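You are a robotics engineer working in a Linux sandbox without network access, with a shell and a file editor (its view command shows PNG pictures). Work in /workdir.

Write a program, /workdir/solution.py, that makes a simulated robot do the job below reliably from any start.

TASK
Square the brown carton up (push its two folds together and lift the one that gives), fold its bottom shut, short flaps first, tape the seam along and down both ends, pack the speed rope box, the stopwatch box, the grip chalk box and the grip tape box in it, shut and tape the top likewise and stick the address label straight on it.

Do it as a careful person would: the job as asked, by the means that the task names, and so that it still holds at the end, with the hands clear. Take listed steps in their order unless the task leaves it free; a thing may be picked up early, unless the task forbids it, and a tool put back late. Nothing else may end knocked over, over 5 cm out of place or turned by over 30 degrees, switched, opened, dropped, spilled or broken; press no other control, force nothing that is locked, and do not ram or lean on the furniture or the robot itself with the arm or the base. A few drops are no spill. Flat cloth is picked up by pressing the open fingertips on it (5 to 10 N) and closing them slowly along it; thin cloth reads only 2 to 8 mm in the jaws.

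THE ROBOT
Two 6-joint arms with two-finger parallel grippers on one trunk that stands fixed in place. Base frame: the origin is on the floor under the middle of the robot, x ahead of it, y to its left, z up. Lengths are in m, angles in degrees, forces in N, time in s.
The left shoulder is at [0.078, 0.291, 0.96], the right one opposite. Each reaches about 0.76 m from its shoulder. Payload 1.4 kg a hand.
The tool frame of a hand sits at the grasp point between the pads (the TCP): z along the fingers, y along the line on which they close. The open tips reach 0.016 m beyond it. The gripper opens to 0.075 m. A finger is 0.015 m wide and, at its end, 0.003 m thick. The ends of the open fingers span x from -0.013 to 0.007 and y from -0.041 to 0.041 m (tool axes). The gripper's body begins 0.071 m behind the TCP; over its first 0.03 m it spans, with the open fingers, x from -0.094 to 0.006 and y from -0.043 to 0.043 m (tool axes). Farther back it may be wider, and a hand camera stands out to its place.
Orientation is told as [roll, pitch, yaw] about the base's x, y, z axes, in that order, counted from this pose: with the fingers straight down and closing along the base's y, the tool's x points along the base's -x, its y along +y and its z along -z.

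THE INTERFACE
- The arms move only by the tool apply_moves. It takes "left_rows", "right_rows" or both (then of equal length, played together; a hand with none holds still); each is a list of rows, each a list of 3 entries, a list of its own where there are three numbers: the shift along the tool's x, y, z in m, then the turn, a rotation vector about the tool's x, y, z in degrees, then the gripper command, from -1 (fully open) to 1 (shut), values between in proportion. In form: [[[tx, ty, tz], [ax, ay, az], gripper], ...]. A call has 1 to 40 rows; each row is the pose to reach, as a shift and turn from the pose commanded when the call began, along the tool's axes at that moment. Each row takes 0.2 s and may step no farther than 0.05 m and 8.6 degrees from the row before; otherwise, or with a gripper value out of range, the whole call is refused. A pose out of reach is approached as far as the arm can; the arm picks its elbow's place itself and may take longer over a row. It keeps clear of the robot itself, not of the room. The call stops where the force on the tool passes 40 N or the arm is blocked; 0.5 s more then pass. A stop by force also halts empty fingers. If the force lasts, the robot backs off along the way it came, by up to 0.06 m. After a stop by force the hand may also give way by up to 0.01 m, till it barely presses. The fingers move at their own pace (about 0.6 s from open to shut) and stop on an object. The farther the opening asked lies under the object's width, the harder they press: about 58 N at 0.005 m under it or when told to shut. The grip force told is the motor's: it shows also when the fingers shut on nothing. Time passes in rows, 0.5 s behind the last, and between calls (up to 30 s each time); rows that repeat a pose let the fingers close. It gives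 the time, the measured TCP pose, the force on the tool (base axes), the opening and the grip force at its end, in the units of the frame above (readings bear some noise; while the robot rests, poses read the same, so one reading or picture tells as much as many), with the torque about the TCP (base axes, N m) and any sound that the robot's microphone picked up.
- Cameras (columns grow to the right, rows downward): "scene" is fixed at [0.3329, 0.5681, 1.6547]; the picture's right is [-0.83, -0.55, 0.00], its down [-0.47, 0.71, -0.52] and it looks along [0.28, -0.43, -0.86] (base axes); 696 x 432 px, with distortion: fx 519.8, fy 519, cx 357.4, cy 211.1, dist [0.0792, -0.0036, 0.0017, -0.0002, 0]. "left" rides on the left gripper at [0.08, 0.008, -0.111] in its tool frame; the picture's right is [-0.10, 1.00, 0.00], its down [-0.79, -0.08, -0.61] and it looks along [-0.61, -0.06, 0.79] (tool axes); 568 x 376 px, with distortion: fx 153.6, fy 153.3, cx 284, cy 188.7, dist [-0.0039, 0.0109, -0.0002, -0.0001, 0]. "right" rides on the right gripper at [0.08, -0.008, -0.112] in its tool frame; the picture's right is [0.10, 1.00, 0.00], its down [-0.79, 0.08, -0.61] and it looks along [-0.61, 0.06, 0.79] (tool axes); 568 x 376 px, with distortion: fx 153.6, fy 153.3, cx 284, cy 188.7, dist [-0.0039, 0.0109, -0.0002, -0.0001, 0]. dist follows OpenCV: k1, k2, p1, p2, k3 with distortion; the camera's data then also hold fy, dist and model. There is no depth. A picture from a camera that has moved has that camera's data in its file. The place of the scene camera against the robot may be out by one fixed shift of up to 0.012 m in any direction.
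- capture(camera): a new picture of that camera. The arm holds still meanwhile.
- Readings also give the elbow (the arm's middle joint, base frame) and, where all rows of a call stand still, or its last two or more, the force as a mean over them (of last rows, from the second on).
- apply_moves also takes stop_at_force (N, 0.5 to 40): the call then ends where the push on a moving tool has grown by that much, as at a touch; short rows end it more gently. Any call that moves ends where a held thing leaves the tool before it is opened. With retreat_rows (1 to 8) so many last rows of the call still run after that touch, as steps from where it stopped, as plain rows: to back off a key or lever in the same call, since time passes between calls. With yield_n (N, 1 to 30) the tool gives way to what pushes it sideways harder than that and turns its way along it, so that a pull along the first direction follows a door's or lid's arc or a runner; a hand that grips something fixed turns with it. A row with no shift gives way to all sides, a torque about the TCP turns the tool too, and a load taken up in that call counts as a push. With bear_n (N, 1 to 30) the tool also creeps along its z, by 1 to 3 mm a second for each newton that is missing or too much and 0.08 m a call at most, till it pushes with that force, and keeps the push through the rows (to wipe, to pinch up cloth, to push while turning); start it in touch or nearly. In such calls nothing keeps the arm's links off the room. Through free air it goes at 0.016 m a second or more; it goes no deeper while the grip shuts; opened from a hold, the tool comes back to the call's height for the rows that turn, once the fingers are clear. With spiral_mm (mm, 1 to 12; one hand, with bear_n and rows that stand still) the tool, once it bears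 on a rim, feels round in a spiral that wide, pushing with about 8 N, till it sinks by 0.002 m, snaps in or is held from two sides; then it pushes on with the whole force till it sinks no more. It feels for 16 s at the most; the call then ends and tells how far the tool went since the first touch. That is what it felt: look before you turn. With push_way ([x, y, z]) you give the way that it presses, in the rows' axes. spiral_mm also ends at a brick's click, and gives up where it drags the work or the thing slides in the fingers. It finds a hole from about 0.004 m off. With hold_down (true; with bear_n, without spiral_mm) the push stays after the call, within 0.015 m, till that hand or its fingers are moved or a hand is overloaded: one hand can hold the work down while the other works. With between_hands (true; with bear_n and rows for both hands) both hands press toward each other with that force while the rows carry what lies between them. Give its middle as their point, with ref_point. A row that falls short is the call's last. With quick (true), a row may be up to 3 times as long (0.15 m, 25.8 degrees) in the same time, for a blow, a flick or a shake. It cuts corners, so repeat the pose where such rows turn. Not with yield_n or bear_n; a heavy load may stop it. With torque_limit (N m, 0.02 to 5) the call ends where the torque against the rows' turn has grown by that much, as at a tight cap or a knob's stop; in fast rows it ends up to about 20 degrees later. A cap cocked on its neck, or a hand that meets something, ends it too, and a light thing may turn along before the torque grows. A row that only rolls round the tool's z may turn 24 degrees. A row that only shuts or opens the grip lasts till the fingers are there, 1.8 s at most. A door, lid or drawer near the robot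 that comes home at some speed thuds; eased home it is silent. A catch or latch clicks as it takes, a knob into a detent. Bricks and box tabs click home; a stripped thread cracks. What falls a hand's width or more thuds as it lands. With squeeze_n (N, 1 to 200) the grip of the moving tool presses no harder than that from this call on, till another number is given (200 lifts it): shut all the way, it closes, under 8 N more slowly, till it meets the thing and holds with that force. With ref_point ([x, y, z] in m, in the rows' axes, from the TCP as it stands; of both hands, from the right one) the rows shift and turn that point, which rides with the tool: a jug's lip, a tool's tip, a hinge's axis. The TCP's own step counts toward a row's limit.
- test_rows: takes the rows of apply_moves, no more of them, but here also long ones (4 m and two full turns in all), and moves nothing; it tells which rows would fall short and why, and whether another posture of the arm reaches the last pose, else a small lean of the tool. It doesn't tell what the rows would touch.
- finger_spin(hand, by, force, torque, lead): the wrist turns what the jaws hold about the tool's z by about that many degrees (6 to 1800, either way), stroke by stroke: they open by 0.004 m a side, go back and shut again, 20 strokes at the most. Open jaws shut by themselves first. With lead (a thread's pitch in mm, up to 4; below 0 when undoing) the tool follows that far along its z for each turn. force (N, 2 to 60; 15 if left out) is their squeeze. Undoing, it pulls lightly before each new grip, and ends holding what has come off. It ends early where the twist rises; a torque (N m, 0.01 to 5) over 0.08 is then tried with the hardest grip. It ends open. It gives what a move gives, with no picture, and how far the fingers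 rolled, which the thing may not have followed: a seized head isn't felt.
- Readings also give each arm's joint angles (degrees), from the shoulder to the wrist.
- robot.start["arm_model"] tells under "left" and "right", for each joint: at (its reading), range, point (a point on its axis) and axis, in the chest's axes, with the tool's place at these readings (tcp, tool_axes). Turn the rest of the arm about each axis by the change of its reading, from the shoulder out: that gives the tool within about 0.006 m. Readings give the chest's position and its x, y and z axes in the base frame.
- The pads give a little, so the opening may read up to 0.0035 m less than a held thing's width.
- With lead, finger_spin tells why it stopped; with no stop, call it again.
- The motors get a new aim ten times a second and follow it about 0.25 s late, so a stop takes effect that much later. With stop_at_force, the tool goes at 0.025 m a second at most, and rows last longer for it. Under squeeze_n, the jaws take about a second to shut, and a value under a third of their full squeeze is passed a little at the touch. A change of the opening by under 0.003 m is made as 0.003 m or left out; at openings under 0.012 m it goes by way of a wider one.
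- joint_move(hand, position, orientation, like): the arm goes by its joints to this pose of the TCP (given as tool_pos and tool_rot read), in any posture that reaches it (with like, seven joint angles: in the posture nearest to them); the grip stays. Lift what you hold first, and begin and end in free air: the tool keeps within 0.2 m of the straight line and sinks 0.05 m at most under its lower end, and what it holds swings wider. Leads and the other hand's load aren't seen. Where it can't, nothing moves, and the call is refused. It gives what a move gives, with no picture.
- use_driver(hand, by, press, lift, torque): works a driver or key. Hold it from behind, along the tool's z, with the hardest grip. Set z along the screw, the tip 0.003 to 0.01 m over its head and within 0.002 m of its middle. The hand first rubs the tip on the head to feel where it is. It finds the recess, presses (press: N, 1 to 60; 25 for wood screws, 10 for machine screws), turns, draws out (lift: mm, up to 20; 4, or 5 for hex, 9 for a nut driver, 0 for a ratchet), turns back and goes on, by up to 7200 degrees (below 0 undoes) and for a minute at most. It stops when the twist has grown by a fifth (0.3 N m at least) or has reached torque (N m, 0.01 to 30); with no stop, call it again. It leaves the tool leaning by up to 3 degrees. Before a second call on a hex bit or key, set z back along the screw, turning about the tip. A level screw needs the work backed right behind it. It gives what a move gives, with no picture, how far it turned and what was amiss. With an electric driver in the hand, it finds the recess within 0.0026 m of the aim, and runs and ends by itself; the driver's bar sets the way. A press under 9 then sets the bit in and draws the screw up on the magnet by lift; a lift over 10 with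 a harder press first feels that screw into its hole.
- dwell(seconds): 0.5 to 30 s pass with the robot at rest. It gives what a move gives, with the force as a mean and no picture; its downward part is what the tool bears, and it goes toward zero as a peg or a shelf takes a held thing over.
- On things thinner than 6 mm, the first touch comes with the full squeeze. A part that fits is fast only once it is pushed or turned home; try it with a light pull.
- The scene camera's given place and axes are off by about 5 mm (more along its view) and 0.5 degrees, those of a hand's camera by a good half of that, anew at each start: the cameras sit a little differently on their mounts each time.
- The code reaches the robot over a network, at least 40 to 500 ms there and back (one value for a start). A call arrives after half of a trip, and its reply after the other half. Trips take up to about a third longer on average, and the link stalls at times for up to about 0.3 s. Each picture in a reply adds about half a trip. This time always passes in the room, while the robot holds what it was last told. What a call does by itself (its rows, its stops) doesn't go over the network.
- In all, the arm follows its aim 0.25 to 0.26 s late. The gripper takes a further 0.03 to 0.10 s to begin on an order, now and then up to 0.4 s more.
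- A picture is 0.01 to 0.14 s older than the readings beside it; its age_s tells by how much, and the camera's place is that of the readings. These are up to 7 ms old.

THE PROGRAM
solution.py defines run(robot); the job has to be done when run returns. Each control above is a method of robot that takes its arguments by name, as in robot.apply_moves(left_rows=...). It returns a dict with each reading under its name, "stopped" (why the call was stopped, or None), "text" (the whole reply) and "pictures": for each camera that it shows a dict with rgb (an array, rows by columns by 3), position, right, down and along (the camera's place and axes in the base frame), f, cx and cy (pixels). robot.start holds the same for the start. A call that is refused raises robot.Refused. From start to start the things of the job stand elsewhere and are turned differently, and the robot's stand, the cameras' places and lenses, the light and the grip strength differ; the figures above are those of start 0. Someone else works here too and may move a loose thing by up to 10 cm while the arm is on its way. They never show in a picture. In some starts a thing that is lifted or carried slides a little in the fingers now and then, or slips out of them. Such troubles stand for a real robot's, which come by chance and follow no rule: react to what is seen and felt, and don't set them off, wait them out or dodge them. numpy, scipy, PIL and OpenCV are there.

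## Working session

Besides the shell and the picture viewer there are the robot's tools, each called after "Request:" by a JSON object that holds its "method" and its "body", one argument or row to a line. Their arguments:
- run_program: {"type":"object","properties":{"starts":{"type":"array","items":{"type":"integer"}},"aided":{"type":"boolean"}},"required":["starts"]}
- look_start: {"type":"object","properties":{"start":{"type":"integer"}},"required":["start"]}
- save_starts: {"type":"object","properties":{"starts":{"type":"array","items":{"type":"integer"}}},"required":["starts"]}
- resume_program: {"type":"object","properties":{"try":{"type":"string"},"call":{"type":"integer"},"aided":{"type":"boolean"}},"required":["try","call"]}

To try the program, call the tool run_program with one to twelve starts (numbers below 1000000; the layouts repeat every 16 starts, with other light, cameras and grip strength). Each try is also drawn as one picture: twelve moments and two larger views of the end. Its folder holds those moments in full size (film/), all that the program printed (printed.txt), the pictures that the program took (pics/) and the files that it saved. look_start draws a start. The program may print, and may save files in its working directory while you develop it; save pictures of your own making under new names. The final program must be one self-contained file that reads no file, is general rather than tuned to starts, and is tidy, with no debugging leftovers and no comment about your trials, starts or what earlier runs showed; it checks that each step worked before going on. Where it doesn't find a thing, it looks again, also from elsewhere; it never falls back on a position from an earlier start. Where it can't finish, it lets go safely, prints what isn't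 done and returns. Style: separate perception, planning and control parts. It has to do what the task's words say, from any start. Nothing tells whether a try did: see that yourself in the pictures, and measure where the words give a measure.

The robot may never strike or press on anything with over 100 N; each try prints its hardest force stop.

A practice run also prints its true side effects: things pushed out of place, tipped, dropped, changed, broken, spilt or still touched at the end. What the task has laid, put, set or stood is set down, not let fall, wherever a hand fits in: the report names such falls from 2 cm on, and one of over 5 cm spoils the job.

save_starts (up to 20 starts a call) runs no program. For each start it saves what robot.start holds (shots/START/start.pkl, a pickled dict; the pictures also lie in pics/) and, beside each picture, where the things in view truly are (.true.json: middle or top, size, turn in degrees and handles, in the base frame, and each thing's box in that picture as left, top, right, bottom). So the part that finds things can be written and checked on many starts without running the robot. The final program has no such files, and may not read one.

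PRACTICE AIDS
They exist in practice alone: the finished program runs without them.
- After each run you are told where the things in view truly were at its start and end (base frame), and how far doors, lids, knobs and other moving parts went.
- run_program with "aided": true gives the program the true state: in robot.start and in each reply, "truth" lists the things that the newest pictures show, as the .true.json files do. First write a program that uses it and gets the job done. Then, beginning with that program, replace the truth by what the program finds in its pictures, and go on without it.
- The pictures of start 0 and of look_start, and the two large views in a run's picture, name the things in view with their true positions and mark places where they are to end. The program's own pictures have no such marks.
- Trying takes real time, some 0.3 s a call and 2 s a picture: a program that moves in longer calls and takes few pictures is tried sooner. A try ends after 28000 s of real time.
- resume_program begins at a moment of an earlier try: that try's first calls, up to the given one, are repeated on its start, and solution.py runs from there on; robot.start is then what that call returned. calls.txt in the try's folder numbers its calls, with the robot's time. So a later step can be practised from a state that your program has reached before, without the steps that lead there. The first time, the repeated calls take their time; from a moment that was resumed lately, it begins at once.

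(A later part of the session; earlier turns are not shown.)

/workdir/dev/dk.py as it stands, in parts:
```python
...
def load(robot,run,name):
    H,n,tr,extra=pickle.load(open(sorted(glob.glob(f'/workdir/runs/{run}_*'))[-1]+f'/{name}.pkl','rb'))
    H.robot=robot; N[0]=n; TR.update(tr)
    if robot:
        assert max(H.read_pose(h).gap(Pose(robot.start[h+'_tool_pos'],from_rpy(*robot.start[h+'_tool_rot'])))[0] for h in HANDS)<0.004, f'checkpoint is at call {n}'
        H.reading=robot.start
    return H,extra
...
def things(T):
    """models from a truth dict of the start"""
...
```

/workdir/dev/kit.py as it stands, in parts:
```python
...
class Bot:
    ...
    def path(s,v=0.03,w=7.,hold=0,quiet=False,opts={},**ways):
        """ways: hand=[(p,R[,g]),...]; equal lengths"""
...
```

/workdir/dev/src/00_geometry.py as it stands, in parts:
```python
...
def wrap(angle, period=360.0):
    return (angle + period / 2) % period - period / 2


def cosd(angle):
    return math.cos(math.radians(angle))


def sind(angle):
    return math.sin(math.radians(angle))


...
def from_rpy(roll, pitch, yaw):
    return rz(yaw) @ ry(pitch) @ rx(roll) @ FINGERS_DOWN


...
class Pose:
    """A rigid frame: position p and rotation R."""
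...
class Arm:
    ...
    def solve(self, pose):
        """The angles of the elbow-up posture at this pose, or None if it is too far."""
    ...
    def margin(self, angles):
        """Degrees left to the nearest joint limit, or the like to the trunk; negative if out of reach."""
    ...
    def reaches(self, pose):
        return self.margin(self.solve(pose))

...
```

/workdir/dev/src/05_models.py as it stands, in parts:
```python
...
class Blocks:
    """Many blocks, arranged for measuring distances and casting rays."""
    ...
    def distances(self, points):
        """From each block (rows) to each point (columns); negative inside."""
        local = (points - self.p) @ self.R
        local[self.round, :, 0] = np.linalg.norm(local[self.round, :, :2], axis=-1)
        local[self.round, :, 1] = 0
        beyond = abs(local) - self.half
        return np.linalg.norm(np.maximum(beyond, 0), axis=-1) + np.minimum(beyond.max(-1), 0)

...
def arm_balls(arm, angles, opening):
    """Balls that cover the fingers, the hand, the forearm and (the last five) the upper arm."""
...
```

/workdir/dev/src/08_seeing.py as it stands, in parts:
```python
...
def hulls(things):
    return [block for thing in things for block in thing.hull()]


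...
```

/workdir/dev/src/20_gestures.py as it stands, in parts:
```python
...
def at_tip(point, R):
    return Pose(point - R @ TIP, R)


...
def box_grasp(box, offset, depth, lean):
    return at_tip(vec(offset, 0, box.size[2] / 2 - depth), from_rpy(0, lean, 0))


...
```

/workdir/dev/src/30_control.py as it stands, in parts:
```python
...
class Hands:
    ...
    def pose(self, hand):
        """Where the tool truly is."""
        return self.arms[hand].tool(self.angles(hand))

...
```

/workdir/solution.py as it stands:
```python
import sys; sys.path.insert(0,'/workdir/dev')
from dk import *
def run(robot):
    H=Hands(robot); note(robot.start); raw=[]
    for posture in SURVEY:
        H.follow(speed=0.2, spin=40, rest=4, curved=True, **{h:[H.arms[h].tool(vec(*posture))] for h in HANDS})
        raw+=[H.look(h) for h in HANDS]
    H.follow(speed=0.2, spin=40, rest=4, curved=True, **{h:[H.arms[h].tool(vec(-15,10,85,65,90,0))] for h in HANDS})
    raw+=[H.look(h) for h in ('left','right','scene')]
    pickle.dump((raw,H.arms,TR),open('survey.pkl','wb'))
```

```bash
cd /workdir; for r in 044 045 050 065 072 076 077; do echo "=== $r"; cat runs/${r}_start9/solution.py | tail -n +3; done
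```

```text
=== 044
def run(robot):
    H=Hands(robot); rng=np.random.default_rng(0); S={'left':-1,'right':1}
    H.follow(curved=True,left=[Pose(A(0.42,0.2,0.98),from_rpy(-20,-25,0))],right=[Pose(A(0.42,-0.28,0.98),from_rpy(20,-25,0))])
    out=[]
    while len(out)<900:
        c=A(rng.uniform(0.38,0.52),rng.uniform(-0.15,0.05),rng.uniform(0.85,0.97)); ps={}
        for h in HANDS:
            R=ry(rng.uniform(-50,5))@rx(S[h]*rng.uniform(-10,55))@FINGERS_DOWN@rz(rng.uniform(-115,115))
            P=Pose(c+A(rng.uniform(-0.07,0.07),S[h]*0.03,rng.uniform(-0.04,0.04)),R); Q=P+A(0,-S[h]*0.15,0)
            if min(H.arms[h].margin(P),H.arms[h].margin(Q))<3: break
            ps[h]=[Q.blend(P,t) for t in np.linspace(0,1,26)]
        if len(ps)<2: continue
        g=float(rng.choice([-1,1]))
        rows={h+'_rows':[[(H.sent[h].inverse()@p).p.tolist(),rotvec((H.sent[h].inverse()@p).R).tolist(),-1] for p in ps[h]] for h in HANDS}
        t=robot.test_rows(**rows); out.append((ps,t['text']))
        if len(out)<4: print(t['text'][:300])
    pickle.dump(out,open('probe.pkl','wb'))
=== 045
def run(robot):
    H=resume(robot,'041',93)
    B=Pose((0.445,-0.054,0.846),rz(-89))
    H.follow(speed=0.05,left=[Way(fold(B,'left',th,out=o)[0],push=FREE) for th,o in ((90,0),(70,0),(60,0.06))],right=[Way(push=-2*Z)]*3)
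    take(H,B,'left',-1); H.look('left'); state('front taken'); leave(H,'right'); H.shift('right',A(-0.03,-0.12,0))
    B,a=body(); print(B.p,B.yaw,a); B=Pose(H.pose('left').p,rz(-89)); B=Pose(B.at(0.04,0.076,0),B.R); B.p[2]=0.846; print(B.p)
    crease(H,B,'right',[(0,0,0,.064),(8,.15,0,.064),(16,.25,0,.064),(32,.22,0,.062),(60,.22,0,.058),(90,.22,0,.052),(110,.25,0,.05),(125,.25,0,.05),(140,.25,0,.05)],True)
    take(H,B,'right',-1); leave(H,'left'); H.shift('left',A(0,0.08,0.02))
    crease(H,B,'left',[(62,0,0,.055),(75,.2,0,.055),(90,.22,0,.052),(110,.25,0,.05),(125,.25,0,.05),(140,.25,0,.05)],True)
    H.look('scene')
=== 050
def run(robot):
    H=resume(robot,'047',183)
    B=Pose((0.4425,-0.049,0.846),rz(-61))
    def see(tag): H.look('scene'); state(tag); force(H)
    far=turn_flap(H,B,'left',1,68,see); next(far); see('pinched')
    H.move('right',Way(presser(B,0.1),OPEN),curved=True); H.move('right',presser(B,0.03),Way(presser(B,0),push=-3*Z),speed=0.06,rest=3); see('pressed'); H.look('right')
    next(far)
    H.move('right',Way(presser(B,0.02)-0.01*B.R[:,1],push=FREE),presser(B,0.1),presser(B,0.1)+A(-0.02,-0.2,0.02),speed=0.08); see('lifted')
    next(far)
    H.shift('left',0.04*Z-0.05*B.R[:,1]-0.02*B.R[:,0])
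    for _ in turn_flap(H,B,'left',-1,68,see): pass
    H.look('left')
=== 065
def run(robot):
    H=resume(robot,'063',399)
    def see(tag): H.look('scene'); state(tag)
    B=topbody(); print(B.p,B.yaw)
    P={h:Pusher(hinge(B,1 if h=='left' else 3),-1,lambda th,s=SG[h]:B.R@from_rpy(s*np.interp(-th,(0,60),(6,0)),-15,0)) for h in HANDS}
    def both(*a,**k): return {h:[P[h].way(*x) for x in a] for h in HANDS}
    H.follow(curved=True,**both((0,0,0.002,0.12))); H.follow(speed=0.05,**both((0,0,0.009,0.08),(0,0,0.009,0.056)))
    swing(H,P,0,-104,see=see); see('bent')
    H.follow(speed=0.05,**both((-85,0.1),(-65,0),(-50,0),(-50,0,0.03,0.07))); see('free')
    home(H); see('home')
    B=topbody(); h='right'; g=lambda B,up=0:hinge(B,2)@Pose((0,0,0.055+up),axes((0,0,-1),(1,0,0))@ry(-20))
    print(ARMS[h].joints(g(B)))
    H.move(h,Way(g(B,0.06),grip_for(0.05)),curved=True); H.move(h,g(B),speed=0.06,rest=2); H.set_grip(h,SHUT,30); print(H.opening(h))
    E=Pose((0.485,-0.07,0.772),rz(-35)); H.load[h]=(0.9,g(B).local(B.p))
    H.move(h,g(B,0.004),g(E,0.004),speed=0.05,spin=20); H.load[h]=None; H.move(h,g(E),rest=2); see('carried')
    H.move(h,*[Way(grip=grip_for(w)) for w in (0.015,0.03)],rest=2); H.shift(h,0.06*Z); home(H); see('end'); H.look('left'); H.look('right'); B=topbody(); print(B.p,B.yaw)
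=== 072
def run(robot):
    H=resume(robot,'063',399); h='right'; ez=H.arms[h].eased
    def see(tag): H.look(h); c=topbody(); print(f'#{N[0]}',tag,np.round(c.p[:2],3),round(c.yaw),np.round(H.exerted(h),1),np.round(-H.lag(h)*1e3),TR['C front top flap']['now'],end=''); boxes(c)
    B=topbody()
    P={h:Pusher(hinge(B,1 if h=='left' else 3),-1,lambda th,s=SG[h]:B.R@from_rpy(s*np.interp(-th,(0,60,90,125),(6,0,0,15)),-15,0)) for h in HANDS}
    def both(*a,**k): return {h:[P[h].way(*x) for x in a] for h in HANDS}
    H.follow(curved=True,**both((0,0,0.002,0.12))); H.follow(speed=0.05,**both((0,0,0.009,0.08),(0,0,0.009,0.056)))
    swing(H,P,0,-124); H.look('scene'); state('bent')
    H.follow(speed=0.05,**both((-100,0.1),(-75,0),(-60,0),(-60,0,0.03,0.07))); home(H); H.look('scene'); state('free')
    E=Pose((0.42,-0.175,0.772)); carry(H,h,topbody(),E); home(H,h); see('carried')
    S=Pose((0.38,0.05,0.72))
    def fetch(n,g):
        home(H,h); ferry(H,n,S); H.look(h); b=truebox(n)
        if mocked(H): b=S+0.02*Z
        P=Pose(b.p,rz(wrap(b.yaw,180)))@g
        H.move(h,Way(ez(P+0.2*Z),OPEN),curved=True); H.move(h,ez(P+0.05*Z)); H.move(h,P,speed=0.06,rest=2); H.set_grip(h,SHUT,25); print(H.opening(h))
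        H.load[h]=(1.1,g.local(FREE)); H.move(h,ez(P+0.02*Z),ez(P+0.2*Z))
        return E if mocked(H) else topbody()
    g=boxgrasp('rope',-0.045,0.014,8); B=fetch('rope',g)
    D=B@Pose((-0.012,0.008,-0.043+0.018+0.005)); up=lambda z:ez((D+z*Z)@g)
    H.move(h,up(0.19),curved=True); H.move(h,up(0.11),up(0.05),up(0),speed=0.06,rest=2); see('down'); H.load[h]=None
    H.set_grip(h,grip_for(0.056)); H.move(h,up(0.06),up(0.11),up(0.16),speed=0.08)
    cross=lambda x,y,z,lean=-9:ez(B@tip(A(x,y,z-0.043),from_rpy(0,lean,-90)))
    H.move(h,Way(cross(0,-0.015,0.19),OPEN),curved=True); H.move(h,cross(0,-0.02,0.08),cross(0,-0.03,0.029,-13),speed=0.06,rest=2); see('beside')
    H.move(h,cross(0,0,0.028,-6),cross(0,0.034,0.027,2),speed=0.03,rest=2); see('pushed'); H.move(h,cross(0,0,0.03,-4),cross(0,-0.015,0.19))
    for n,x,y in (('chalk',0.037,-0.021),('tape',-0.037,-0.023),('watch',0,-0.023)):
        size=BOX[n][1]; g=boxgrasp(n,-0.012,0.012,-9); B=fetch(n,g)
        D=lambda dx,dy,dz:ez(B@Pose((x*dx,y+dy,-0.043+size[2]/2+dz),rz(-90))@g)
        H.move(h,D(0.5,0.015,0.17),curved=True); H.move(h,D(0.7,0.015,0.1),D(1,0.015,0.05),D(1,0,0.046),speed=0.08,rest=2); H.settle(h); see('settled')
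        H.move(h,D(1,0,0.006 if x else 0.01),speed=0.04,rest=2); see('down'); H.load[h]=None; H.set_grip(h,grip_for(size[1]+0.007)); H.shift(h,0.025*Z)
        if n=='tape':
            H.move(h,Way(cross(-0.001,-0.012,0.05),SHUT),rest=3); H.settle(h); H.move(h,cross(-0.001,-0.012,0.022),speed=0.04,rest=2); see('between')
            H.move(h,*[Way(grip=grip_for(w)) for w in np.arange(0.015,0.076,0.006)],rest=3); see('spread'); H.move(h,Way(grip=grip_for(0.05)))
        H.move(h,cross(0,-0.012,0.06),cross(0,-0.012,0.19)); see('out')
    home(H,h); H.look('scene'); state()
=== 076
def run(robot):
    H=fresh(robot,9); home(H); H.look('left'); H.look('right')
    h='left'; arm=H.arms[h]
    def see(n,tag): H.look(h); t=TR[BOX[n][0]]; print(tag,t['centre'],t['yaw'],t['tilt'],np.round(H.exerted(h),1),np.round(H.lag(h)*1e3))
    for n,lean,f,way in (('tape',52,4,-0.05),('chalk',40,4,0.04)):
        b=truebox(n); d=unit((b.p-arm.base)*A(1,1,0)); R=rotation(lean*np.cross(d,Z))@from_rpy(0,0,atand(d[1],d[0])-90)
        top=b.at(0,0,BOX[n][1][2]/2); print(R[:,2],arm.margin(tip(top,R)))
        H.move(h,Way(tip(top+0.06*Z,R),SHUT),curved=True); H.move(h,tip(top+0.002*Z,R),speed=0.05,rest=2); see(n,'touch'); H.move(h,Way(push=-f*Z),rest=2); see(n,'press')
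        u=np.sign(way)*d if n=='tape' else A(1,0,0)
        for s in (0.5,1): H.move(h,Way(tip(top+0.002*Z+s*abs(way)*u,R),push=-f*Z+2*u),speed=0.03,rest=2); see(n,'drag')
        H.move(h,Way(push=FREE),H.target(h)+0.07*Z)
    home(H,h)
    h='right'; t=TR['address label']; print(t); L=Pose(t['centre'],rz(t['yaw']+90))
    def see(tag): H.look(h); t=TR['address label']; print(tag,{k:v for k,v in t.items() if k not in('name','box','n')},np.round(H.exerted(h),1),H.opening(h),[k for k in TR if 'label' in k])
    g=lambda inc,hd=20:tip(A(-0.03,0,0),rz(hd)@axes((cosd(inc),0,-sind(inc)),(0,-1,0)))
    P=L@g(25); print(ARMS[h].joints(P),ARMS[h].margin(P))
    back=lambda d:P-d*L.R[:,0]
    H.move(h,Way(back(0.05)+0.08*Z,grip_for(0.03)),curved=True); H.move(h,back(0.04),speed=0.06,rest=2); H.settle(h); see('before'); H.move(h,P,speed=0.03,rest=2); see('at')
    H.set_grip(h,SHUT,15); see('shut')
    for d,u in ((0.02,0.003),(0.05,0.008),(0.09,0.02)): H.move(h,back(d)+u*Z,speed=0.03,rest=2); see('pull')
    H.look('scene')
=== 077
def run(robot):
    H=resume(robot,'076',38)
    def see(tag): H.look('left'); t=TR['address label']; print(tag,t['centre'],t['yaw'],t['tilt'],t['foot_top_z'],t['n']==N[0],np.round(H.exerted('right'),1),np.round(H.exerted('left'),1),H.opening('right'))
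    g=lambda inc,hd=20:tip(A(-0.03,0,0),rz(hd)@axes((cosd(inc),0,-sind(inc)),(0,-1,0)))
    L=Pose((0.45,-0.08,0.735),rz(10)); h='right'
    H.move(h,L@g(35)+0.1*Z,curved=True); PL=tip(L.at(0.02,0,0.0),from_rpy(-35,-25,0))
    H.move('left',Way(PL+A(0,0.05,0.12),SHUT),curved=True); see('over')
    for z in (0.045,0.03,0.018,0.008): H.move(h,L@g(35)+z*Z,speed=0.03,rest=2); see(z)
    print(between(PL,H.target(h)))
    H.move(h,L@g(35)+0.02*Z,speed=0.03,rest=2); see('raised'); H.move(h,L@g(35)+0.008*Z,speed=0.03,rest=2)
    H.move('left',PL+0.02*Z,PL,Way(push=-5*Z),speed=0.05,rest=3); see('pressed')
    H.move(h,Way(grip=grip_for(0.012)),rest=4); see('open')
    for d in (0.01,0.02,0.03): H.move(h,L@g(35)+0.008*Z-d*L.R[:,0],speed=0.03,rest=2); see(('back',d))
    H.shift(h,A(0,-0.03,0.1)); H.move('left',Way(push=FREE),PL+0.08*Z); see('free'); home(H); H.look('scene')
    h='left'; arm=H.arms[h]
    def see(n,tag): H.look(h); t=TR[BOX[n][0]]; print(tag,t['centre'],t['yaw'],t['tilt'],np.round(H.exerted(h),1),np.round(H.lag(h)*1e3))
    for n,lean,f,way in (('rope',46,4,-0.02),('tape',42,4,-0.02),('chalk',30,4,-0.03)):
        b=truebox(n); d=unit((b.p-arm.base)*A(1,1,0)); R=rotation(lean*np.cross(d,Z))@from_rpy(0,0,atand(d[1],d[0])-90)
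        top=b.at(0,0,BOX[n][1][2]/2)+0.005*d
        H.move(h,Way(tip(top+0.06*Z,R),SHUT),curved=True); H.move(h,tip(top+0.002*Z,R),speed=0.05,rest=2); H.move(h,Way(push=-f*Z),rest=2); see(n,'press')
        H.move(h,Way(tip(top+0.002*Z+way*d,R),push=-f*Z-2.5*d),speed=0.03,rest=2); see(n,'drag')
        H.move(h,Way(push=FREE),H.target(h)+0.07*Z)
```

```bash
cd /workdir; for r in 010 046 047 051 057 062; do echo "=== $r"; cat runs/${r}_start9/solution.py | tail -n +3; done; cat runs/072_start9/printed.txt | tail -32 | cut -c1-220; tail -3 runs/072_start9/calls.txt | cut -c1-200
```

```text
=== 010
def run(robot):
    H=fresh(robot,9); C=Pose(TR['C']['centre'],rz(TR['C']['yaw'])); C.p[2]=0.722
    RL=from_rpy(-42,-10,0); u=C.R[:,0]
    def RR(a): return from_rpy(18-0.3*a,-10,0)
    H.follow(curved=True,left=[Way(tip(C.at(-0.115,0,0.12),RL),SHUT)],right=[Way(tip(C.at(0.275,0,0.12),RR(0)),SHUT)])
    H.follow(left=[tip(C.at(-0.115,0,0.02),RL)],right=[tip(C.at(0.275,0,0.02),RR(0))],rest=3)
    H.follow(left=[Way(tip(C.at(-0.115,0,0.0),RL),push=-2*Z)],right=[tip(C.at(0.275,0,0.003),RR(0))],speed=0.03,rest=3); show(H)
    H.follow(left=[tip(C.at(-0.104,0,0),RL)],right=[tip(C.at(0.253,0,0.003),RR(0))],speed=0.03,rest=3); show(H)
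    def ways(a):
        d=C.R@A(0.2+0.15*cosd(a),0,0.15*sind(a)); L=np.linalg.norm(d); d/=L
        F=min(22,0.7*L/(0.03*sind(max(a,1)))+1)
        c=C.at(0.1+0.15*cosd(a),0,0.004+0.15*sind(a)); R=RR(a); at=A(0,0.005,0.010)
        return Way(push=F*(d@u)*u-2*Z),Way(Pose(c-R@at,R),push=-F*d,at=at)
    last=2
    for a in (2,10,20,30,45,60,75,90):
        w=[ways(x) for x in np.linspace(last,a,4)[1:]]; last=a
        H.follow(left=[x[0] for x in w],right=[x[1] for x in w],speed=0.04,rest=2); show(H)
        H.look('right'); carton(a)
    H.look('scene'); H.look('left')
    save('sq',H,C=C)
    for a in (75,60,45):
        w=[ways(x) for x in np.linspace(last,a,4)[1:]]; last=a
        for x in w: x[0].push=-2*Z; x[1].push=FREE
        H.follow(left=[x[0] for x in w],right=[x[1] for x in w],speed=0.04,rest=2); show(H,'right')
        H.look('right'); carton(a)
    H.shift('right',A(0,-0.05,0.03)); H.look('right'); carton(); H.call('dwell',seconds=10); H.look('scene'); carton()
=== 046
def run(robot):
    H=resume(robot,'045',147)
    B=Pose((0.441,-0.052,0.846),rz(-90))
    take(H,B,'left',-1); H.look('left'); state('front taken'); leave(H,'right'); H.shift('right',A(0,-0.1,0))
    crease(H,B,'right',[(5,0,-.046,.064),(10,.15,-.046,.064),(18,.25,-.046,.064),(32,.22,-.04,.062),(45,.22,-.035,.06),(60,.22,-.02,.058),(90,.22,0,.052),(110,.25,0,.05),(125,.25,0,.05),(140,.25,0,.05)],True)
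    H.look('scene')
=== 047
def run(robot):
    H=resume(robot,'046',177)
    B0=Pose((0.445,-0.052,0.846),rz(-89)); B=Pose((0.445,-0.05,0.846),rz(-60))
    H.move('right',H.target('right')+A(-0.03,-0.1,0.04))
    G=B0.inverse()@H.target('left')
    H.move('left',Way(push=FREE),*[B0.blend(B,t)@G for t in (0.33,0.66,1)],speed=0.06,rest=3); H.look('left'); state('turned')
    leave(H,'left'); H.look('left'); state('left'); B,a=body() if not hasattr(robot,'MOCK') else (B,90); print(B.p,B.yaw)
    def ways(th,M,r=0.058,out=0,up=0):
        w={h:longfold(B,h,th,r,out) for h in HANDS}
        print('  clear',round(between(w['left'][0],w['right'][0]),3),[round(ARMS[h].margin(w[h][0])) for h in HANDS])
        return {h:[Way(T+up*Z,SHUT,M/r*n)] for h,(T,n) in w.items()}
    H.move('left',ways(0,0,out=0.015,up=0.045)['left'][0],curved=True); H.move('right',ways(0,0,out=0.015,up=0.045)['right'][0],curved=True)
    H.follow(speed=0.06,rest=2,**ways(0,0,out=0.012)); H.look('scene'); state('before')
    for th,M in ((3,.15),(10,.3),(20,.35),(35,.35),(55,.35),(75,.35),(88,.35)):
        H.follow(speed=0.04,rest=3,**ways(th,M)); H.look('scene'); state(th); force(H)
    H.look('left'); H.look('right')
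=== 051
def run(robot):
    H=resume(robot,'050',220)
    B=Pose((0.448,-0.047,0.846),rz(-62))
    def see(tag): H.look('scene'); state(tag); force(H)
    def ways(th,M,r=0.055,out=0,up=0):
        w={h:longfold(B,h,th,r,out) for h in HANDS}
        return {h:[Way(T+up*Z,SHUT,M/r*n)] for h,(T,n) in w.items()}
    H.shift('left',0.05*Z-0.02*B.R[:,0])
    H.follow(curved=True,**ways(28,0,out=0.015,up=0.04)); H.follow(speed=0.06,rest=2,**ways(28,0,out=0.012))
    for th,M in ((35,.1),(45,.25),(60,.32),(75,.33),(92,.4)): H.follow(speed=0.04,rest=1,**ways(th,M))
    see('shut')
    for th in (70,50): H.follow(speed=0.05,**ways(th,0))
    H.follow(**ways(45,0,out=0.03,up=0.02)); see('free')
    H.follow(left=[H.target('left')+A(0,0.1,0.02)],right=[H.target('right')+A(0,-0.15,0.02)])
    takegun(H,truegun(),GN); H.shift('right',0.04*Z); putgun(H,Pose(A(0.42,-0.44,0.749),rz(58)),GN); H.look('right'); gun(H)
    takegun(H,Pose(A(0.42,-0.44,0.749),rz(58)) if hasattr(robot,'MOCK') else truegun(),GR); H.shift('right',0.12*Z,rest=3); H.look('right'); gun(H); print((H.pose('right')@GR.inverse()).p)
    H.move('left',Way(straddle(B,-0.06,0.07),OPEN),curved=True); H.move('left',straddle(B,-0.06,0.035),Way(straddle(B,-0.06,0.015),push=-10*Z),Way(straddle(B,-0.06),push=-22*Z),speed=0.04,rest=3); see('straddle'); H.look('left')
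=== 057
def run(robot):
    H=resume(robot,'046',177); mock=hasattr(robot,'MOCK')
    B0=Pose((0.445,-0.052,0.846),rz(-89)); B=Pose((0.485,-0.06,0.846),rz(-35))
    def see(tag): H.look('scene'); state(tag); force(H)
    H.move('right',H.target('right')+A(-0.03,-0.1,0.04)); home(H,'right')
    G=B0.inverse()@H.target('left')
    H.move('left',Way(push=FREE),*[B0.blend(B,t)@G for t in (0.25,0.5,0.75,1)],speed=0.06,rest=3)
    leave(H,'left'); H.look('left'); state('turned')
    if not mock: B=truebody()
    print(B.p,B.yaw)
    far=turn_flap(H,B,'left',1,68,lambda t:0); next(far)
    H.move('right',Way(presser(B,0.1),OPEN),curved=True); H.move('right',presser(B,0.03),Way(presser(B,0),push=-3*Z),speed=0.06,rest=3); see('pressed')
    next(far)
    H.move('right',Way(presser(B,0.02)-0.01*B.R[:,1],push=FREE),presser(B,0.1),presser(B,0.1)-0.15*B.R[:,1],speed=0.08)
    next(far); see('far')
    H.shift('left',0.04*Z-0.05*B.R[:,1]-0.02*B.R[:,0])
    for _ in turn_flap(H,B,'left',-1,68,lambda t:0): pass
    H.look('left'); state('near')
    if not mock: B=truebody()
    def ways(th,M,r=0.055,out=0,up=0):
        w={h:sidefold(B,h,th,r,out) for h in HANDS}; print('  clear',round(between(w['left'][0],w['right'][0]),3),[round(ARMS[h].margin(w[h][0])) for h in HANDS])
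        return {h:[Way(T+up*Z,SHUT,M/r*n)] for h,(T,n) in w.items()}
    H.shift('left',0.06*Z)
    H.follow(curved=True,**ways(28,0,out=0.015,up=0.04)); H.follow(speed=0.06,rest=2,**ways(28,0,out=0.012))
    for th,M in ((35,.1),(45,.25),(60,.32),(75,.33),(92,.4)): H.follow(speed=0.04,rest=1,**ways(th,M))
    see('shut')
    for th in (70,50): H.follow(speed=0.05,**ways(th,0))
    H.follow(**ways(45,0,out=0.03,up=0.02)); see('free')
    home(H,'right')
    takegun(H,truegun(),GN); H.shift('right',0.04*Z); putgun(H,Pose(A(0.42,-0.44,0.749),rz(58)),GN); H.look('right')
    takegun(H,Pose(A(0.42,-0.44,0.749),rz(58)) if mock else truegun(),GR); H.shift('right',0.12*Z,rest=3); H.look('left')
    if not mock: B=truebody()
    H.move('left',Way(astride(B,45,0.04)[0],OPEN),curved=True); H.move('left',astride(B,45,0.005)[0],speed=0.05)
    H.move('left',*[Way(*astride(B,th),push=-f*Z) for th,f in ((55,5),(65,9),(75,12),(85,14),(90,16))],speed=0.04,rest=3); see('straddle'); H.look('left'); print(B.p,B.yaw)
=== 062
def run(robot):
    H=resume(robot,'060',323)
    def here():
        t=TR['C inside']; B=Pose((*t['top'][:2],0.846),rz(t['yaw'])); return B+B.R@A(0.002,0,0)
    def seq(*ws,**k): H.follow(**{h:[w[h][0] for w in ws] for h in HANDS},**k)
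    def trial(name,Rf,opening,z,f=9):
        B=here()-0.02*X
        def ways(f,out=0,up=0):
            w={}
            for h in HANDS:
                s=SG[h]; n=-s*B.R[:,1]; R=B.R@Rf(s); pts=np.array([(x,y*(opening/2+0.003),0.016) for x in(-0.006,0.006) for y in(-1,1)]); d=pts@R.T@n; at=pts[d<d.min()+0.004].mean(0)
                w[h]=[Way(Pose(B.at(0,0,z)+(0.076+out)*n-R@at+up*Z,R),grip_for(opening),-f*n,at)]
            return w
        seq(ways(0,0.03,0.03),curved=True); seq(ways(0,0.015),ways(0),speed=0.04); seq(ways(f),rest=2)
        o=[]
        for up in (0.025,0.025,0):
            seq(ways(f,0,up),speed=0.05,rest=3); H.look('scene'); o.append(TR['C inside']['top'][2])
            if len(o)==1: F=[np.round(H.exerted(h),1).tolist() for h in HANDS]
        print(name,o,F)
        seq(ways(0),ways(0,0.03),speed=0.05); H.look('scene')
    pt=lambda el,hd,roll:(lambda s:axes(A(cosd(el)*cosd(hd),s*cosd(el)*sind(hd),-sind(el)),Z)@rz(s*roll))
    trial('closed square',pt(12,78,-170),0,0)
    trial('open square',pt(25,88,-180),0.05,0)
    trial('open side 45',lambda s:from_rpy(s*45,-25,0),0.075,0.02)
    trial('closed side 25',lambda s:from_rpy(s*25,-25,0),0,0.025)
 l cmd -101 at -104 r 48 M 0.29 r cmd -99 at -101 r 49 M 0.27
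 l cmd -123 at -127 r 47 M 0.26 r cmd -121 at -123 r 50 M 0.26
#409 bent C[0.449, -0.146, 0.772] y178 t90 wall 87.4 bot[b90 f90 l90 r90] top[b-123 f-112 l-0? r0]
#412 free C[0.449, -0.146, 0.772] y177 t90 wall 87.4 bot[b90? f90 l90? r90] top[b-65 f-60 l-0 r0]
#421 carried [ 0.417 -0.181] -2 [-0.   0.1  1.1] [-3. -2. -3.] -59.3     
  grab left 0.047 13.6
  weight [ 0.1 -0.2  1. ]
0.047
#440 down [ 0.417 -0.181] -2 [0.  0.2 1.4] [ 0. -2. -2.] -59.3     rope [-11, 5, 27] y1 t1
#445 beside [ 0.417 -0.181] -2 [-0.3 -0.1  2.7] [-2. -1. -2.] -59.3     rope [-11, 5, 17] y1 t0
#447 pushed [ 0.417 -0.179] -2 [ 0.1  0.9 -0.4] [-2. -5. -2.] -59.3     rope [-10, 52, 17] y0 t0
  grab left 0.0513 15.9
  weight [ 0.1 -0.1 -1.7]
0.0508
#470 settled [ 0.417 -0.179] -2 [-0.1  0.1  0.6] [-0. -1.  1.] -59.3     rope [-10, 52, 17] y0 t0 | chalk [36, -28, 71] y-89 t1
#472 down [ 0.417 -0.179] -2 [ 0.1  0.2 -0.5] [-1. -1. -5.] -59.3     rope [-10, 52, 17] y0 t0 | chalk [37, -28, 25] y-89 t0
#476 out [ 0.417 -0.179] -2 [ 0.1 -0.1  0. ] [-1.  1. -0.] -59.3     rope [-10, 52, 17] y0 t0 | chalk [36, -28, 17] y-88 t0
  grab left 0.0452 11.0
  weight [ 0.4  0.4 -0.1]
0.0444
#495 settled [ 0.418 -0.181] -2 [ 0.   0.1 -0.2] [ 0. -0.  0.] -59.3     rope [-12, 53, 17] y0 t0 | chalk [36, -27, 17] y-88 t0 | tape [-38, -28, 68] y-89 t1
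#497 down [ 0.418 -0.181] -2 [-0.2 -0.1  0.7] [ 0. -0.  1.] -59.3     rope [-12, 52, 17] y0 t0 | chalk [36, -27, 17] y-88 t0 | tape [-37, -28, 29] y-89 t1
#504 between [ 0.418 -0.181] -2 [-0.4 -0.  -0.4] [5. 0. 3.] -59.3     rope [-12, 52, 17] y0 t0 | chalk [35, -27, 17] y-88 t0 | tape [-38, -28, 16] y-88 t0
#506 spread [ 0.419 -0.181] -2 [-0.7 -0.3  0.6] [6. 1. 1.] -59.3     rope [-13, 52, 17] y0 t0 | chalk [68, -33, 17] y81 t0 | tape [-61, -27, 16] y-80 t0
#509 out [ 0.419 -0.181] -2 [-0.1 -0.  -0.1] [-0. -1.  1.] -59.3     rope [-13, 52, 17] y0 t0 | chalk [68, -33, 17] y81 t0 | tape [-61, -27, 16] y-80 t0
  grab left 0.0548 14.7
  weight [ 0.  -0.1  1. ]
0.0545
#531 settled [ 0.419 -0.181] -2 [-0.1  0.   0.3] [ 0. -0.  1.] -59.3     rope [-13, 52, 17] y0 t0 | watch [1, -31, 65] y-89 t2 | chalk [68, -33, 17] y81 t0 | tape [-61, -27, 16] y-80 t0
#533 down [ 0.419 -0.182] -2 [ 0.3  0.2 -0.8] [-1. -0. -2.] -59.3     rope [-13, 53, 17] y0 t0 | watch [0, -30, 26] y-89 t1 | chalk [68, -32, 17] y82 t0 | tape [-61, -26, 16] y-80 t0
#537 out [ 0.419 -0.182] -2 [ 0.  -0.   0.3] [-0.  0. -0.] -59.3     rope [-13, 53, 17] y0 t0 | watch [0, -30, 13] y-89 t0 | chalk [68, -32, 17] y82 t0 | tape [-62, -26, 16] y-81 t0
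#539  C[0.42, -0.258, 0.772] y178 t90 wall 87.4 bot[b90? f90? l90 r90] top[b-65 f-59 l-0 r-1]
537 1041.5 s capture
538 1045.9 s apply_moves
539 1046.1 s capture
```

```bash
cd /workdir/dev; export OMP_NUM_THREADS=1 OPENBLAS_NUM_THREADS=1; cp dk.py dk_old.py; cat > c1.py <<'E'
import sys; sys.path.insert(0,'/workdir/dev')
from dk import *
for k in range(16):
    V,arms,T,W,G=pickle.load(open(f'/workdir/dev/cal/sw{k}.pkl','rb')); o=things(T)
    s=''
    for n in Box.KINDS:
        if n not in o: s+=f' {n} unseen'; continue
        b=o[n].but(pose=G@o[n].pose); best=[]
        for h in HANDS:
            for lean in range(0,81,5):
                m=max(arms[h].reaches(b.pose@Pose(FREE,rz(f))@box_grasp(b,-off,0.018,-lean)) for f in (0,180) for off in (0,b.size[0]/2-0.025))
                if m>4: best.append((lean,h[0])); break
        if not best or min(best)[0]>25: s+=f' | {n.split()[-2]} {np.round(b.pose.p[:2],3)} y{wrap(b.pose.yaw,180):.0f} r {[round(float(np.hypot(*(b.pose.p-arms[h].base.p)[:2])),3) for h in HANDS]} {best}'
    oth=[(n[:9],t['centre'][:2],t['foot_top_z'][1]) for n,t in T.items() if 'foot_top_z' in t and not any(w in n for w in ('C','box','gun','label','leaflet'))]
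    print(k,'mat',np.round(W['mat'].pose.p[:2],2),s, 'others',len(oth),max([y[1][1] for y in oth],default=0),max([y[2] for y in oth],default=0))
E
python c1.py
```

```text
0 mat [ 0.53 -0.08]  | chalk [0.757 0.114] y-26 r [0.724, 0.811] [(55, 'l')] others 4 -0.715 0.795
1 mat [ 0.43 -0.18]  | tape [ 0.627 -0.084] y85 r [0.686, 0.606] [(60, 'r')] others 1 -0.815 0.743
2 mat [ 0.43 -0.12]  | tape [0.622 0.078] y41 r [0.604, 0.679] [(50, 'l'), (40, 'r')] others 3 -0.765 0.743
3 mat [ 0.49 -0.07]  | chalk [ 0.707 -0.03 ] y-16 r [0.726, 0.701] [(60, 'l'), (65, 'r')] | tape [0.643 0.222] y-63 r [0.588, 0.782] [(30, 'l')] others 4 -0.715 0.795
4 mat [ 0.55 -0.17]  | chalk [0.686 0.214] y9 r [0.632, 0.811] [(35, 'l')] | tape [0.679 0.113] y-22 r [0.646, 0.745] [(35, 'l')] others 3 -0.815 0.743
5 mat [ 0.39 -0.07]  others 5 -0.715 0.795
6 mat [ 0.39 -0.07]  others 5 -0.715 0.795
7 mat [ 0.38 -0.07]  | stopwatch [0.601 0.143] y-85 r [0.565, 0.698] [(30, 'l')] others 5 -0.715 0.795
8 mat [ 0.37 -0.01]  others 5 -0.665 0.795
9 mat [ 0.38 -0.07]  others 4 -0.715 0.795
10 mat [ 0.49 -0.11]  | tape [ 0.691 -0.051] y68 r [0.722, 0.68] [(65, 'r')] others 4 -0.765 0.795
11 mat [ 0.49 -0.08]  | chalk [0.71  0.198] y-71 r [0.66, 0.819] [] | tape [ 0.711 -0.073] y-13 r [0.752, 0.689] [(65, 'l'), (50, 'r')] others 4 -0.715 0.795
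12 mat [ 0.43 -0.23]  others 1 -0.865 0.743
13 mat [ 0.38 -0.03]  others 5 -0.665 0.795
14 mat [ 0.54 -0.13]  | chalk [0.62  0.135] y44 r [0.586, 0.709] [(35, 'l'), (50, 'r')] | tape [0.747 0.131] y70 r [0.709, 0.81] [] | stopwatch [0.714 0.251] y59 r [0.658, 0.854] [] others 3 -0.765 0.743
15 mat [ 0.49 -0.13]  | tape [0.668 0.195] y20 r [0.618, 0.786] [(30, 'l')] others 2 -0.765 0.743
```

```bash
cd /workdir/dev; export OMP_NUM_THREADS=1 OPENBLAS_NUM_THREADS=1; cat > c1.py <<'E'
import sys; sys.path.insert(0,'/workdir/dev')
from dk import *
for k in (0,1,2,3,4,7,10,11,14,15):
    V,arms,T,W,G=pickle.load(open(f'/workdir/dev/cal/sw{k}.pkl','rb')); o=things(T)
    for n in Box.KINDS:
        b=o[n].but(pose=G@o[n].pose); best=[]
        if b.pose.p[0]<0.58: continue
        obs=Blocks(hulls([t.but(pose=G@t.pose) for m,t in o.items() if m not in (n,'label')])); 
        for h,f,lean,roll,tw in itertools.product(HANDS,(0,180),range(0,56,5),(-20,-10,0,10,20),(-30,-20,-10,0,10,20,30)):
            w=b.size[1]/cosd(tw)/cosd(roll); need=w+(0.015+0.02*sind(lean))*abs(sind(tw))+0.012
            if need>0.075: continue
            zc=0.003+need/2*abs(sind(roll))+0.0075*sind(lean)
            if zc+w/2*abs(sind(roll))>b.size[2]-0.006: continue
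            zc=max(zc,0.012)
            P=b.pose@Pose(FREE,rz(f))@at_tip(vec(-max(0,b.size[0]/2-0.032)*(lean>20),0,zc-b.size[2]/2),rz(tw)@rx(roll)@from_rpy(0,-lean,0))
            q=arms[h].solve(P); m=arms[h].margin(q)
            if m<4: continue
            B=arm_balls(arms[h],q,need); c=(obs.distances(B[:,:3])-B[:,3]).min(); t=(B[14:,2]-B[14:,3]).min()-TABLE
            if min(c,t)>0.005: best.append((lean/50+(abs(roll)/20)**2*.6+(abs(tw)/25)**2*.6,h[0],lean,roll,tw,round(m),round(c*1e3),round(t*1e3)))
        print(k,n.split()[-2],len(best),[x[1:] for x in sorted(best)[:3]])
E
python c1.py
```

```text
0 rope 85 [('l', 25, 0, 0, 25, 42, 75), ('l', 25, 0, -10, 20, 41, 75), ('l', 25, 0, 10, 28, 51, 75)]
0 chalk 0 []
1 tape 62 [('r', 25, -10, 0, 11, 38, 72), ('r', 0, 20, 10, 13, 31, 78), ('r', 25, -10, -10, 20, 38, 72)]
2 tape 90 [('l', 25, -10, 0, 15, 45, 73), ('l', 0, 20, 10, 13, 47, 79), ('l', 25, -10, -10, 23, 52, 73)]
3 chalk 1 [('r', 45, 20, 0, 4, 16, 26)]
3 tape 70 [('l', 0, -10, -10, 4, 55, 88), ('l', 0, -10, -20, 5, 54, 88), ('l', 20, 10, 0, 21, 49, 84)]
4 chalk 21 [('l', 35, 0, 0, 23, 14, 50), ('l', 30, -10, 0, 13, 25, 61), ('l', 35, 0, -10, 26, 14, 50)]
4 tape 28 [('l', 35, 0, 0, 23, 19, 50), ('l', 35, 0, -10, 19, 14, 50), ('l', 35, 0, 10, 23, 16, 50)]
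7 tape 193 [('l', 0, 0, 0, 17, 60, 97), ('l', 0, 0, -10, 10, 59, 97), ('l', 0, 0, 10, 5, 59, 97)]
7 stopwatch 34 [('l', 0, -10, 0, 8, 38, 88), ('l', 0, -10, -10, 19, 36, 88), ('l', 0, 10, -10, 9, 36, 88)]
10 tape 12 [('r', 45, -10, -10, 16, 30, 23), ('r', 50, -10, 0, 10, 46, 10), ('r', 50, -10, -10, 28, 24, 10)]
10 stopwatch 67 [('l', 15, 0, 0, 19, 63, 96), ('l', 15, 0, -10, 18, 62, 96), ('l', 15, 0, 10, 18, 62, 96)]
11 chalk 7 [('l', 50, 10, 10, 16, 35, 11), ('l', 35, 20, 0, 6, 52, 50), ('l', 35, 20, 10, 20, 32, 51)]
11 tape 8 [('r', 45, 10, 0, 13, 8, 23), ('r', 45, 10, 10, 21, 9, 23), ('r', 45, 0, 20, 12, 9, 23)]
14 chalk 65 [('l', 0, 10, 10, 11, 57, 88), ('l', 20, -10, 0, 22, 61, 84), ('l', 20, -10, -10, 24, 64, 84)]
14 tape 0 []
14 stopwatch 0 []
15 tape 56 [('l', 30, 0, 0, 15, 25, 63), ('l', 25, -10, 0, 20, 40, 72), ('l', 30, 0, -10, 23, 33, 63)]
```

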